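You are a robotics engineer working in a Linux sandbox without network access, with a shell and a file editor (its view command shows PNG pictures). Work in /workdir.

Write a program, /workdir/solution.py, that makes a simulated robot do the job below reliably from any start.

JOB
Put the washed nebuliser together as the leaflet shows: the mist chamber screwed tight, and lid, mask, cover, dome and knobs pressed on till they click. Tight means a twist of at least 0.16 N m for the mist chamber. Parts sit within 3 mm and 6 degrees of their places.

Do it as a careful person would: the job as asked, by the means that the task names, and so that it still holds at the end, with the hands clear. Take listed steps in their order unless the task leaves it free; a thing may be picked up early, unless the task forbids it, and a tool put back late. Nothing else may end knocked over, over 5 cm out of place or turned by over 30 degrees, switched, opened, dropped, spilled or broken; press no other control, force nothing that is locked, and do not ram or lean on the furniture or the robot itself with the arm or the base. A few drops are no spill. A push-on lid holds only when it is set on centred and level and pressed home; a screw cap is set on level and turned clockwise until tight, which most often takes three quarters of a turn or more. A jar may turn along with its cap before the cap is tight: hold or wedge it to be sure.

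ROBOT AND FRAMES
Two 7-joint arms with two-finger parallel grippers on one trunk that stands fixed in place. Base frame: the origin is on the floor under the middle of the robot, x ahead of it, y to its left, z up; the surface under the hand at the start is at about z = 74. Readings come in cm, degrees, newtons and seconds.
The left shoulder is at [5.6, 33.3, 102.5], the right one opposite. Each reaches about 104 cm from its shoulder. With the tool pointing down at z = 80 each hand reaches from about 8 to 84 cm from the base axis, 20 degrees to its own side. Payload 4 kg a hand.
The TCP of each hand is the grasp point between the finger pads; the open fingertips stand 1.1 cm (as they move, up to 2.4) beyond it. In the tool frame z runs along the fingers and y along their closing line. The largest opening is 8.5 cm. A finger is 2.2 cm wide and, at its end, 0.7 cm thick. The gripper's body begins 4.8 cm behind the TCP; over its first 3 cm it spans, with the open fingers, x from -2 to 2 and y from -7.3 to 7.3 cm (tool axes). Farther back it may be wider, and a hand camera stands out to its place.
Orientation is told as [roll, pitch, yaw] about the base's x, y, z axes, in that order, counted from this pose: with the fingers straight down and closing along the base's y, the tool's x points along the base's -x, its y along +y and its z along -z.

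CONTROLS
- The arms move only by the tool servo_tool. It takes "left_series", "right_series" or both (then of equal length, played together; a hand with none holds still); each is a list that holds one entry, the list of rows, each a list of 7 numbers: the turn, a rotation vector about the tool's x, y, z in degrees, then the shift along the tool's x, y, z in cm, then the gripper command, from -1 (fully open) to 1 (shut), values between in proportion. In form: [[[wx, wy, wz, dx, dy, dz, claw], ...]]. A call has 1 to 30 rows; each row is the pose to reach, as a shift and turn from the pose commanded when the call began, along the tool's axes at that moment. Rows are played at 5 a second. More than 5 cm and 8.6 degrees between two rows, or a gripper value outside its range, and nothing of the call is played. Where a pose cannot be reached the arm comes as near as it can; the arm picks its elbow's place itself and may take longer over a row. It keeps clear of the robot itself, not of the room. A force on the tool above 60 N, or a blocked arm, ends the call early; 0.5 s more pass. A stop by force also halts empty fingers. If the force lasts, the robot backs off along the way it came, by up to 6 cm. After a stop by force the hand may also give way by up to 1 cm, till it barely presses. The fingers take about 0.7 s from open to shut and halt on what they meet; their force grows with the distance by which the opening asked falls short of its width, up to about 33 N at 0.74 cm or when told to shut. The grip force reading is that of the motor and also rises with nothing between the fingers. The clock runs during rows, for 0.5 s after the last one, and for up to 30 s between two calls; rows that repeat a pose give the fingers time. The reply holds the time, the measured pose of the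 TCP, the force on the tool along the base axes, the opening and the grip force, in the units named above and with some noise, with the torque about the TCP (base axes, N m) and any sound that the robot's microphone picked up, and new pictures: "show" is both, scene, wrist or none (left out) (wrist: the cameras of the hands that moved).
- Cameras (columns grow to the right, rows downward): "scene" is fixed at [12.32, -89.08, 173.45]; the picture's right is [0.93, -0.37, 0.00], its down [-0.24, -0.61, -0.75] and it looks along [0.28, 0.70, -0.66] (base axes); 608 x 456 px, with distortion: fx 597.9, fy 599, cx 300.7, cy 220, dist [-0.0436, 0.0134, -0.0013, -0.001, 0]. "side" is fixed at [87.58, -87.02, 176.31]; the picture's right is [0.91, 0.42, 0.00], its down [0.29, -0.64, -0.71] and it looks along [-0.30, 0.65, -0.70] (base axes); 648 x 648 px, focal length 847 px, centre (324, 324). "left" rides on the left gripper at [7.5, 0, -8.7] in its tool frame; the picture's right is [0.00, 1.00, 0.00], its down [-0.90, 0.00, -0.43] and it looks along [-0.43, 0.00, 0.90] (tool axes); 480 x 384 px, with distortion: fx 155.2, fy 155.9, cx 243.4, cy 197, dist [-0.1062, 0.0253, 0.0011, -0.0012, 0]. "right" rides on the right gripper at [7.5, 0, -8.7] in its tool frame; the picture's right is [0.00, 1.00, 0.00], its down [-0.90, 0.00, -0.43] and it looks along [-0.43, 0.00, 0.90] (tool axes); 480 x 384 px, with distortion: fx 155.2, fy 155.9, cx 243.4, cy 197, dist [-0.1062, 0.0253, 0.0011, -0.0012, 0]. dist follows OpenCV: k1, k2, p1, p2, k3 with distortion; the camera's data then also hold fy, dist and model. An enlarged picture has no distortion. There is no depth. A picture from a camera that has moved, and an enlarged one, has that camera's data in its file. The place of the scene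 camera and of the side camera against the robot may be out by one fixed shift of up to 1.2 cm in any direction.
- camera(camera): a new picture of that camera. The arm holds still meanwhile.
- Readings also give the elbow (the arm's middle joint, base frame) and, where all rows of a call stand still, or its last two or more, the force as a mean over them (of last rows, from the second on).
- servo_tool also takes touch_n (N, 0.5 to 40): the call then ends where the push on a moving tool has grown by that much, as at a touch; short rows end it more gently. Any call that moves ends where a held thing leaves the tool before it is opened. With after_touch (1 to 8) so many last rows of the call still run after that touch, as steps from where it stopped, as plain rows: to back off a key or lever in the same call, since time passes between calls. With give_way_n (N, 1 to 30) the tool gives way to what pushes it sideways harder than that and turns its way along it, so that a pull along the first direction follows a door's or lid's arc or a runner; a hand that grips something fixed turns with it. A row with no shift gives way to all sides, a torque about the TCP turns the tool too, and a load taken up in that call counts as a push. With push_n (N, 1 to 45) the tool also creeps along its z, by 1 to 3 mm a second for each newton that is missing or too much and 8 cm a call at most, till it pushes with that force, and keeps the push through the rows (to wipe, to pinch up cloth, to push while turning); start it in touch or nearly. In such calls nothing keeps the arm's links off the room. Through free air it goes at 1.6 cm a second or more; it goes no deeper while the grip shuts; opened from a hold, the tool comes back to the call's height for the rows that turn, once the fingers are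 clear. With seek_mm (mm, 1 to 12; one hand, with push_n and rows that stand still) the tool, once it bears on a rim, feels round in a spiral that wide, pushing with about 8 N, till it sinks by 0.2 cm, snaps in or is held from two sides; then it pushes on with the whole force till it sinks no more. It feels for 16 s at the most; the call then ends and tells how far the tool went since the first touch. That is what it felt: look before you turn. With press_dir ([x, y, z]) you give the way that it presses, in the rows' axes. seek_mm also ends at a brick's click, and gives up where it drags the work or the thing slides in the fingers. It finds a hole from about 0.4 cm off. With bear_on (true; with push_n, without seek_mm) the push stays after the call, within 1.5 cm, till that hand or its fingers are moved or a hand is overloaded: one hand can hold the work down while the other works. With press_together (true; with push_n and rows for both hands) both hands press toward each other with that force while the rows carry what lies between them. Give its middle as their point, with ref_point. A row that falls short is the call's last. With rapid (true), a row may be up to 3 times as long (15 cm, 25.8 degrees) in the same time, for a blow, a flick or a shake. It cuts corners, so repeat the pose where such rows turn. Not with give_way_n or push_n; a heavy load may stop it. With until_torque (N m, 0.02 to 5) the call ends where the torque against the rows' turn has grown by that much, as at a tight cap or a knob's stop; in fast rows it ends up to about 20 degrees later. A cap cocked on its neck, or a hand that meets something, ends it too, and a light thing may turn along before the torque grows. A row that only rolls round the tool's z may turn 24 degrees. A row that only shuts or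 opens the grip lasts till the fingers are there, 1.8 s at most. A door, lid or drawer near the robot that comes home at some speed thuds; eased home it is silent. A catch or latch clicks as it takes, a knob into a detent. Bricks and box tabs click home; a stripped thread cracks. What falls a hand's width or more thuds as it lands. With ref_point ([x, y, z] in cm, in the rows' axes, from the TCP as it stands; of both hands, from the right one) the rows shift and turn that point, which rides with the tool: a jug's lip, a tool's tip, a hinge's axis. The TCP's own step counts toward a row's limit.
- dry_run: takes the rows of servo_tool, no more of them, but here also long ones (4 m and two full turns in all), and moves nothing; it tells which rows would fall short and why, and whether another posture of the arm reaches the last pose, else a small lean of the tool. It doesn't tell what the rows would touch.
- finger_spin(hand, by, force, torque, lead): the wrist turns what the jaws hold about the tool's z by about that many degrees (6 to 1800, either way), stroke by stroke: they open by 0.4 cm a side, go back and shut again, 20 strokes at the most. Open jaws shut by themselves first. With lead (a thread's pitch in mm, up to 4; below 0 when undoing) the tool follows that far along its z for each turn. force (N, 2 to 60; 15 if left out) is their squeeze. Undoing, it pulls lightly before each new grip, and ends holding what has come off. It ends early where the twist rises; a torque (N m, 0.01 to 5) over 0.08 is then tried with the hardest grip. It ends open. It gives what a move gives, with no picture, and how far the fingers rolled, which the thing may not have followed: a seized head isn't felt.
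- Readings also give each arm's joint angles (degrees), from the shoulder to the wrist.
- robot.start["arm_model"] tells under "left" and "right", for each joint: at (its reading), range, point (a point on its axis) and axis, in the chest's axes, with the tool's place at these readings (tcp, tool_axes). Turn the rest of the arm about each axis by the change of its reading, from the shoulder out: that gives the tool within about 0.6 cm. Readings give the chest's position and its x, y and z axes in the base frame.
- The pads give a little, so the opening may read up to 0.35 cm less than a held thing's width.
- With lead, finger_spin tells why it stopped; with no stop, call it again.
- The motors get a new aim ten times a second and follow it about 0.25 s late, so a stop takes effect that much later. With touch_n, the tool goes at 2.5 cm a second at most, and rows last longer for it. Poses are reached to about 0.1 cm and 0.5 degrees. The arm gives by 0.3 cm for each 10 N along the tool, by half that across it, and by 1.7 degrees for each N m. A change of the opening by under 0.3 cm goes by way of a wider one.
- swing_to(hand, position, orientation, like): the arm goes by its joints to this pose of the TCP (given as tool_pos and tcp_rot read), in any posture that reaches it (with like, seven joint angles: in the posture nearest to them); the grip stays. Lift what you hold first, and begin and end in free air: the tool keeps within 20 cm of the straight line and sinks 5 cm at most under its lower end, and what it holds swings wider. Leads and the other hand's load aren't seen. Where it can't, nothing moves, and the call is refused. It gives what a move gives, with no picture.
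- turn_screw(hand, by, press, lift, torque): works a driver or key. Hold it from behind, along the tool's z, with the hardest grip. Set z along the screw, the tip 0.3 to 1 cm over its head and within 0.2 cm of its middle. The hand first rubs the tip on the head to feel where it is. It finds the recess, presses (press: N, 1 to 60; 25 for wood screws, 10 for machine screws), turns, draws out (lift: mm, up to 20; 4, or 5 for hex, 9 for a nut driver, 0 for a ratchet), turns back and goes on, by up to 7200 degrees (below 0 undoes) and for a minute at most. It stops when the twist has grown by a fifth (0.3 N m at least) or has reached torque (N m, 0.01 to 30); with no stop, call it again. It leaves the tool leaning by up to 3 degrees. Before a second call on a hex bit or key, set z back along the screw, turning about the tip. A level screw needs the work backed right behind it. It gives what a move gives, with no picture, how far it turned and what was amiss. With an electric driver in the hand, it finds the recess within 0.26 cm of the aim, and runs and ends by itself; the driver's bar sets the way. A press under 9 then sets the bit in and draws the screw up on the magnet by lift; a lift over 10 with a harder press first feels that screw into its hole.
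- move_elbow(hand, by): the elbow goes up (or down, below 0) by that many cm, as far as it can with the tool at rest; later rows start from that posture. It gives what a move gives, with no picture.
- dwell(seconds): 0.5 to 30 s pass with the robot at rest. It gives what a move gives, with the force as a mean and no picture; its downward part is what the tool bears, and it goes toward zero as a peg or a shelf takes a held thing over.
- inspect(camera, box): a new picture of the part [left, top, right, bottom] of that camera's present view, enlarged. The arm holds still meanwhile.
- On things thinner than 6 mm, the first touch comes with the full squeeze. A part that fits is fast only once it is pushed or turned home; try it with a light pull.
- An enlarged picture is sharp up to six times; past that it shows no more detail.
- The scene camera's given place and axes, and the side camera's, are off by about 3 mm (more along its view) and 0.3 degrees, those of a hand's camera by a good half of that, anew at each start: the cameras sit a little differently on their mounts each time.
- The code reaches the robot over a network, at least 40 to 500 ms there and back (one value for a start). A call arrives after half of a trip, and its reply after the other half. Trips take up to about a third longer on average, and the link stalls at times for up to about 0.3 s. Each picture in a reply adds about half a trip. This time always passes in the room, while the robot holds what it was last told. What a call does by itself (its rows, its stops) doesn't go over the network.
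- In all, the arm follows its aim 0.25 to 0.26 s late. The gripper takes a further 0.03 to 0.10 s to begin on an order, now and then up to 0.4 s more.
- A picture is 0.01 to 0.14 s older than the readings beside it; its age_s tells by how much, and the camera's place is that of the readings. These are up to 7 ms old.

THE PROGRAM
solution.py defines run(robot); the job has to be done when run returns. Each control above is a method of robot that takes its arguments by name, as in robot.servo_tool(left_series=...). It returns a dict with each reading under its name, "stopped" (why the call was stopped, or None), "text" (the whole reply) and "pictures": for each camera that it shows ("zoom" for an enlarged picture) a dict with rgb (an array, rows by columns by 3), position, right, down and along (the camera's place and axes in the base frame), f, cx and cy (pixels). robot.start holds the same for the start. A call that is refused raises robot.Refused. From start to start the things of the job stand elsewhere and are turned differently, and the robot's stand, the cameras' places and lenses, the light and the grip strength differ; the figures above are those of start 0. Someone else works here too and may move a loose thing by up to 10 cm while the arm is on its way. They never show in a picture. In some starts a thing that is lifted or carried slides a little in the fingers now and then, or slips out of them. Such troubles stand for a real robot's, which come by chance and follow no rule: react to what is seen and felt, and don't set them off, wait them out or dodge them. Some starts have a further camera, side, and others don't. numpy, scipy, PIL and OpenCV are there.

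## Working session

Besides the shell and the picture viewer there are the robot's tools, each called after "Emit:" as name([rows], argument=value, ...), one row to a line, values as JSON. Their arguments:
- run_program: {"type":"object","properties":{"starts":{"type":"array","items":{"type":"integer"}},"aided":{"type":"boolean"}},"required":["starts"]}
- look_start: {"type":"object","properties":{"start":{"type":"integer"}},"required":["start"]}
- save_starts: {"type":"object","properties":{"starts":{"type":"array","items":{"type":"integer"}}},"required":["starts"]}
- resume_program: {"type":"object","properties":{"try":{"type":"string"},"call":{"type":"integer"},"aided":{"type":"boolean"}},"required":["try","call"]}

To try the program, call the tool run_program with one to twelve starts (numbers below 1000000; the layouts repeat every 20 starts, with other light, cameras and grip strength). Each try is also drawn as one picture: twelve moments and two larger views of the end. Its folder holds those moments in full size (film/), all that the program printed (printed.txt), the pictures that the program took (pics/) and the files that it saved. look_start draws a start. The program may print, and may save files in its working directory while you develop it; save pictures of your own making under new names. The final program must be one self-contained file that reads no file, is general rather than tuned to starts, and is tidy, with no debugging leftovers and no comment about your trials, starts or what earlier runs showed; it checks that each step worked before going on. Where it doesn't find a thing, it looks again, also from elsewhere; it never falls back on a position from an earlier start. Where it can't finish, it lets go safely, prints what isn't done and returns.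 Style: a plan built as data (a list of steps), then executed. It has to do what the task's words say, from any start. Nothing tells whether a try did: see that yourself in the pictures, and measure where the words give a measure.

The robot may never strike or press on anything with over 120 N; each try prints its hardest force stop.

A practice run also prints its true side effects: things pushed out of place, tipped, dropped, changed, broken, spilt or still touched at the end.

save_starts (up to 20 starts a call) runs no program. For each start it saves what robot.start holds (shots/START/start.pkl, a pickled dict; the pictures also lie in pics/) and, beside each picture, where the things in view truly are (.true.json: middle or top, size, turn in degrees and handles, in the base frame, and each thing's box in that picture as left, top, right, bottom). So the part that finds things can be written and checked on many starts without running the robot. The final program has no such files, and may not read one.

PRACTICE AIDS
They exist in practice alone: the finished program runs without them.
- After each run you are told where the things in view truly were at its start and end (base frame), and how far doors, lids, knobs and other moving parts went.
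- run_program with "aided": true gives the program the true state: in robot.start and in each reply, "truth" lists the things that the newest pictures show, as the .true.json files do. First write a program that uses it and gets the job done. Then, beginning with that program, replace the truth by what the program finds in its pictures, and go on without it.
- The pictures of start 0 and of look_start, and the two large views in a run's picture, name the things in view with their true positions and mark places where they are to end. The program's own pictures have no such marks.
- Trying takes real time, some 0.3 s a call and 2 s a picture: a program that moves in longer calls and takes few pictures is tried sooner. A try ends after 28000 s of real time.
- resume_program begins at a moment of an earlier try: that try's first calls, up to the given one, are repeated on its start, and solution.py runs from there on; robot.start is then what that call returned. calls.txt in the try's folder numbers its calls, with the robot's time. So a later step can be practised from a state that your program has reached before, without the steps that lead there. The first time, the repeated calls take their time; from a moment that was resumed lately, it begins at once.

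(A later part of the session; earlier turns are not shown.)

View /workdir/v/a.png

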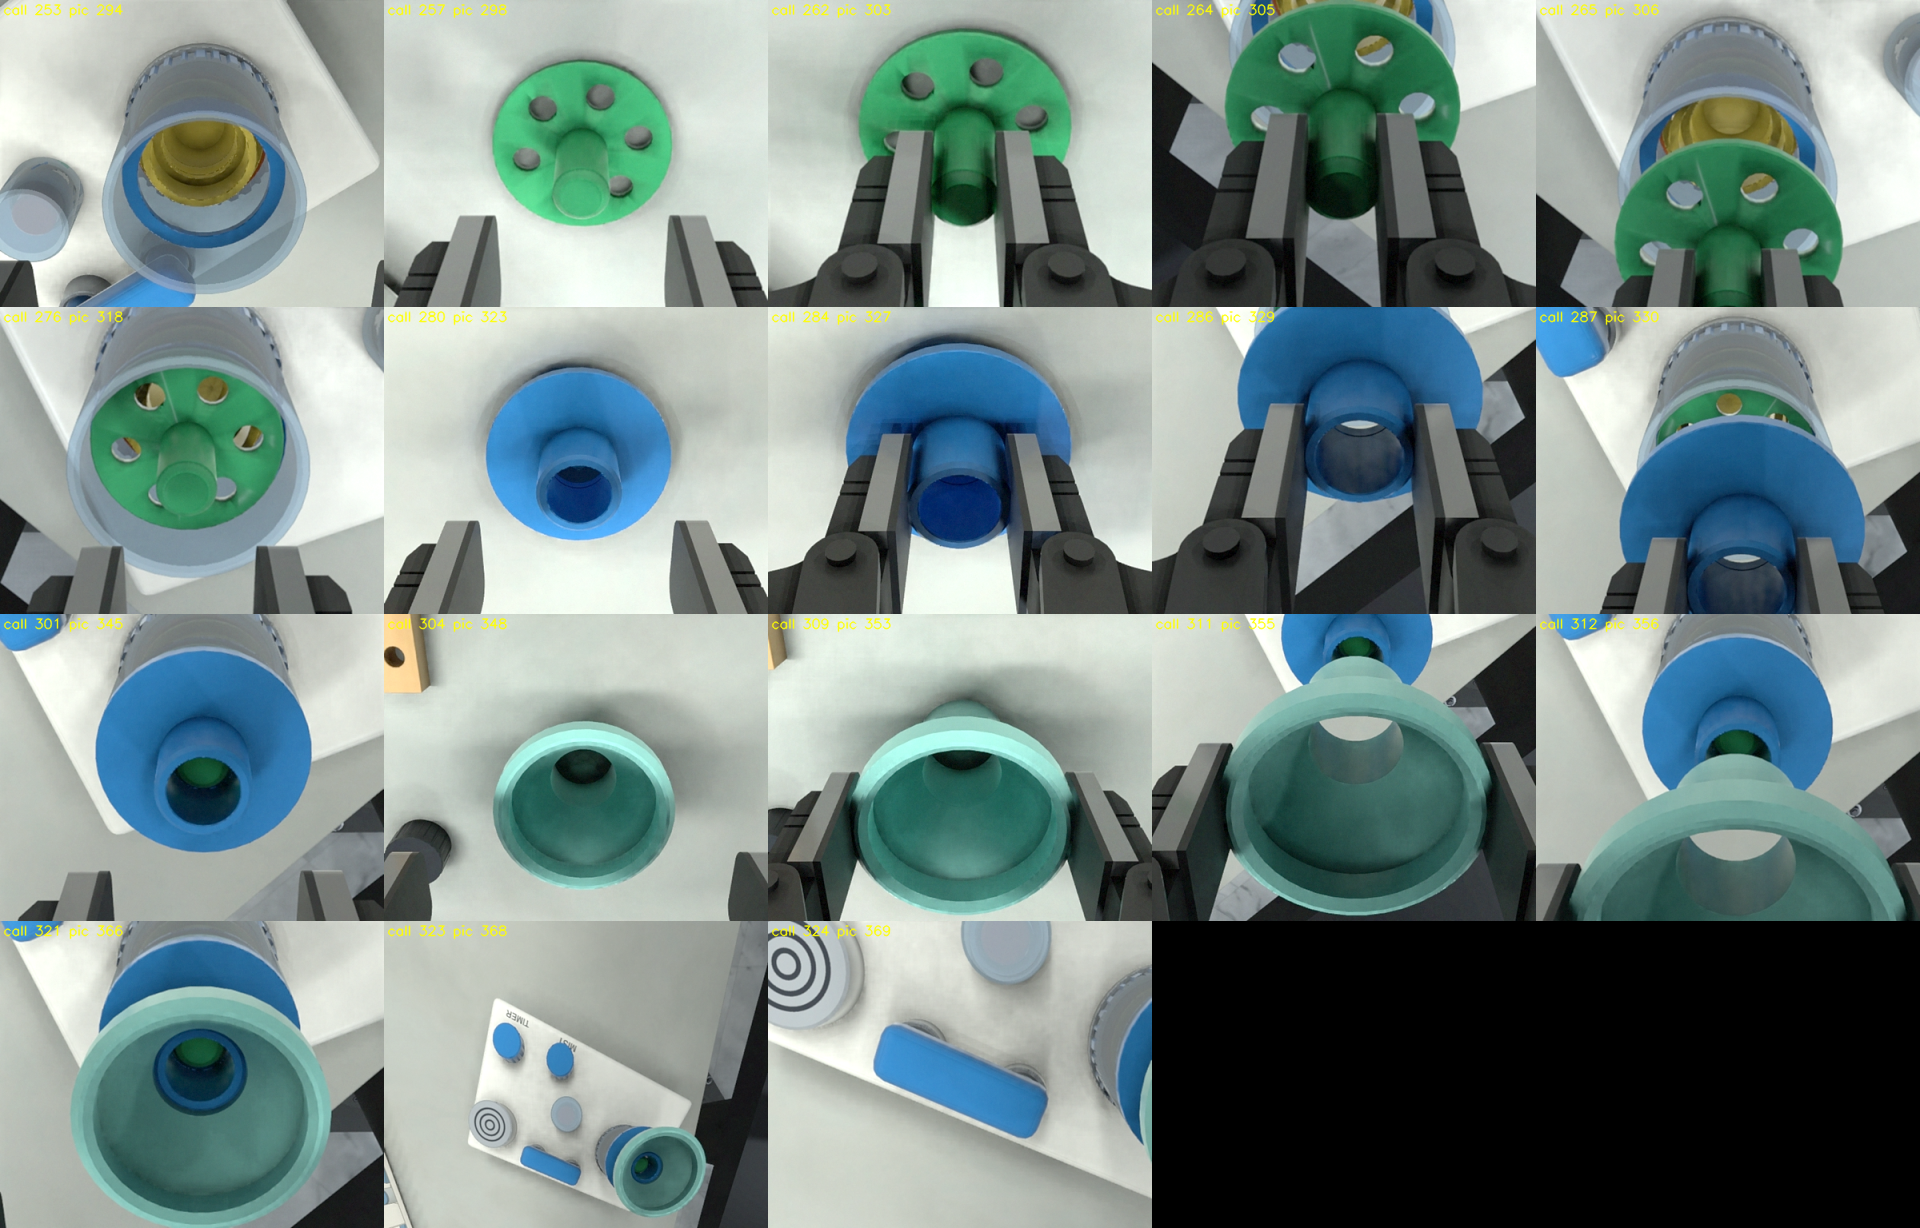

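```bash
cd /workdir && cmp solution.py runs/043_start108/solution.py && echo "same as tested"; grep -n -i -E "note\(|open\(|pickle|truth|_T\[|debug|trial|earlier run|start [0-9]|TODO" solution.py; echo "leftover check done"; grep -n -E "^(import|from) |print\(" solution.py; grep -n "#" solution.py | grep -v -- "----" | cut -c1-150; wc -l solution.py
```

```text
same as tested
leftover check done
2:import copy
3:import functools
4:import math
5:from dataclasses import dataclass
7:import cv2
8:import numpy as np
9:from scipy.optimize import least_squares
10:from scipy.spatial import ConvexHull
11:from scipy.spatial.transform import Rotation
1589:                print(f'{step.part.name}: {setback}')
1640:            print(f'{action.__name__}: {setback}')
1656:    print(f'Not done: {undone}' if undone else 'The nebuliser is put together.')
370:# The leaflet's steps, in its order.
761:        self.latched = 0  # the catches that were heard to take, less those that were heard to let go
1138:# Points from which the hand cameras take in the table.
1142:LIKELY, SURE = 0.2, 0.3  # least scores of a sighting: in the survey, and in a single picture
1143:ATTEMPTS, SEARCHES = 12, 3  # for each step
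1144:TIGHT_TORQUE = 0.26  # N m, well over the 0.16 that is asked
1145:HOME_FORCE = 22  # N, more than the stiffest catch takes
1154:        self.trail = {}  # for each kind of part, the places along which it last went
1155:        self.doubt = dict.fromkeys((step.part for step in PLAN), 0)  # from 2 on, it may have fallen over
1156:        self.strikes = 0  # from 2 on, the held part is set down and taken anew
1158:        self.past_mending = 0  # catches that let go and did not take again when pressed
1656 solution.py
```

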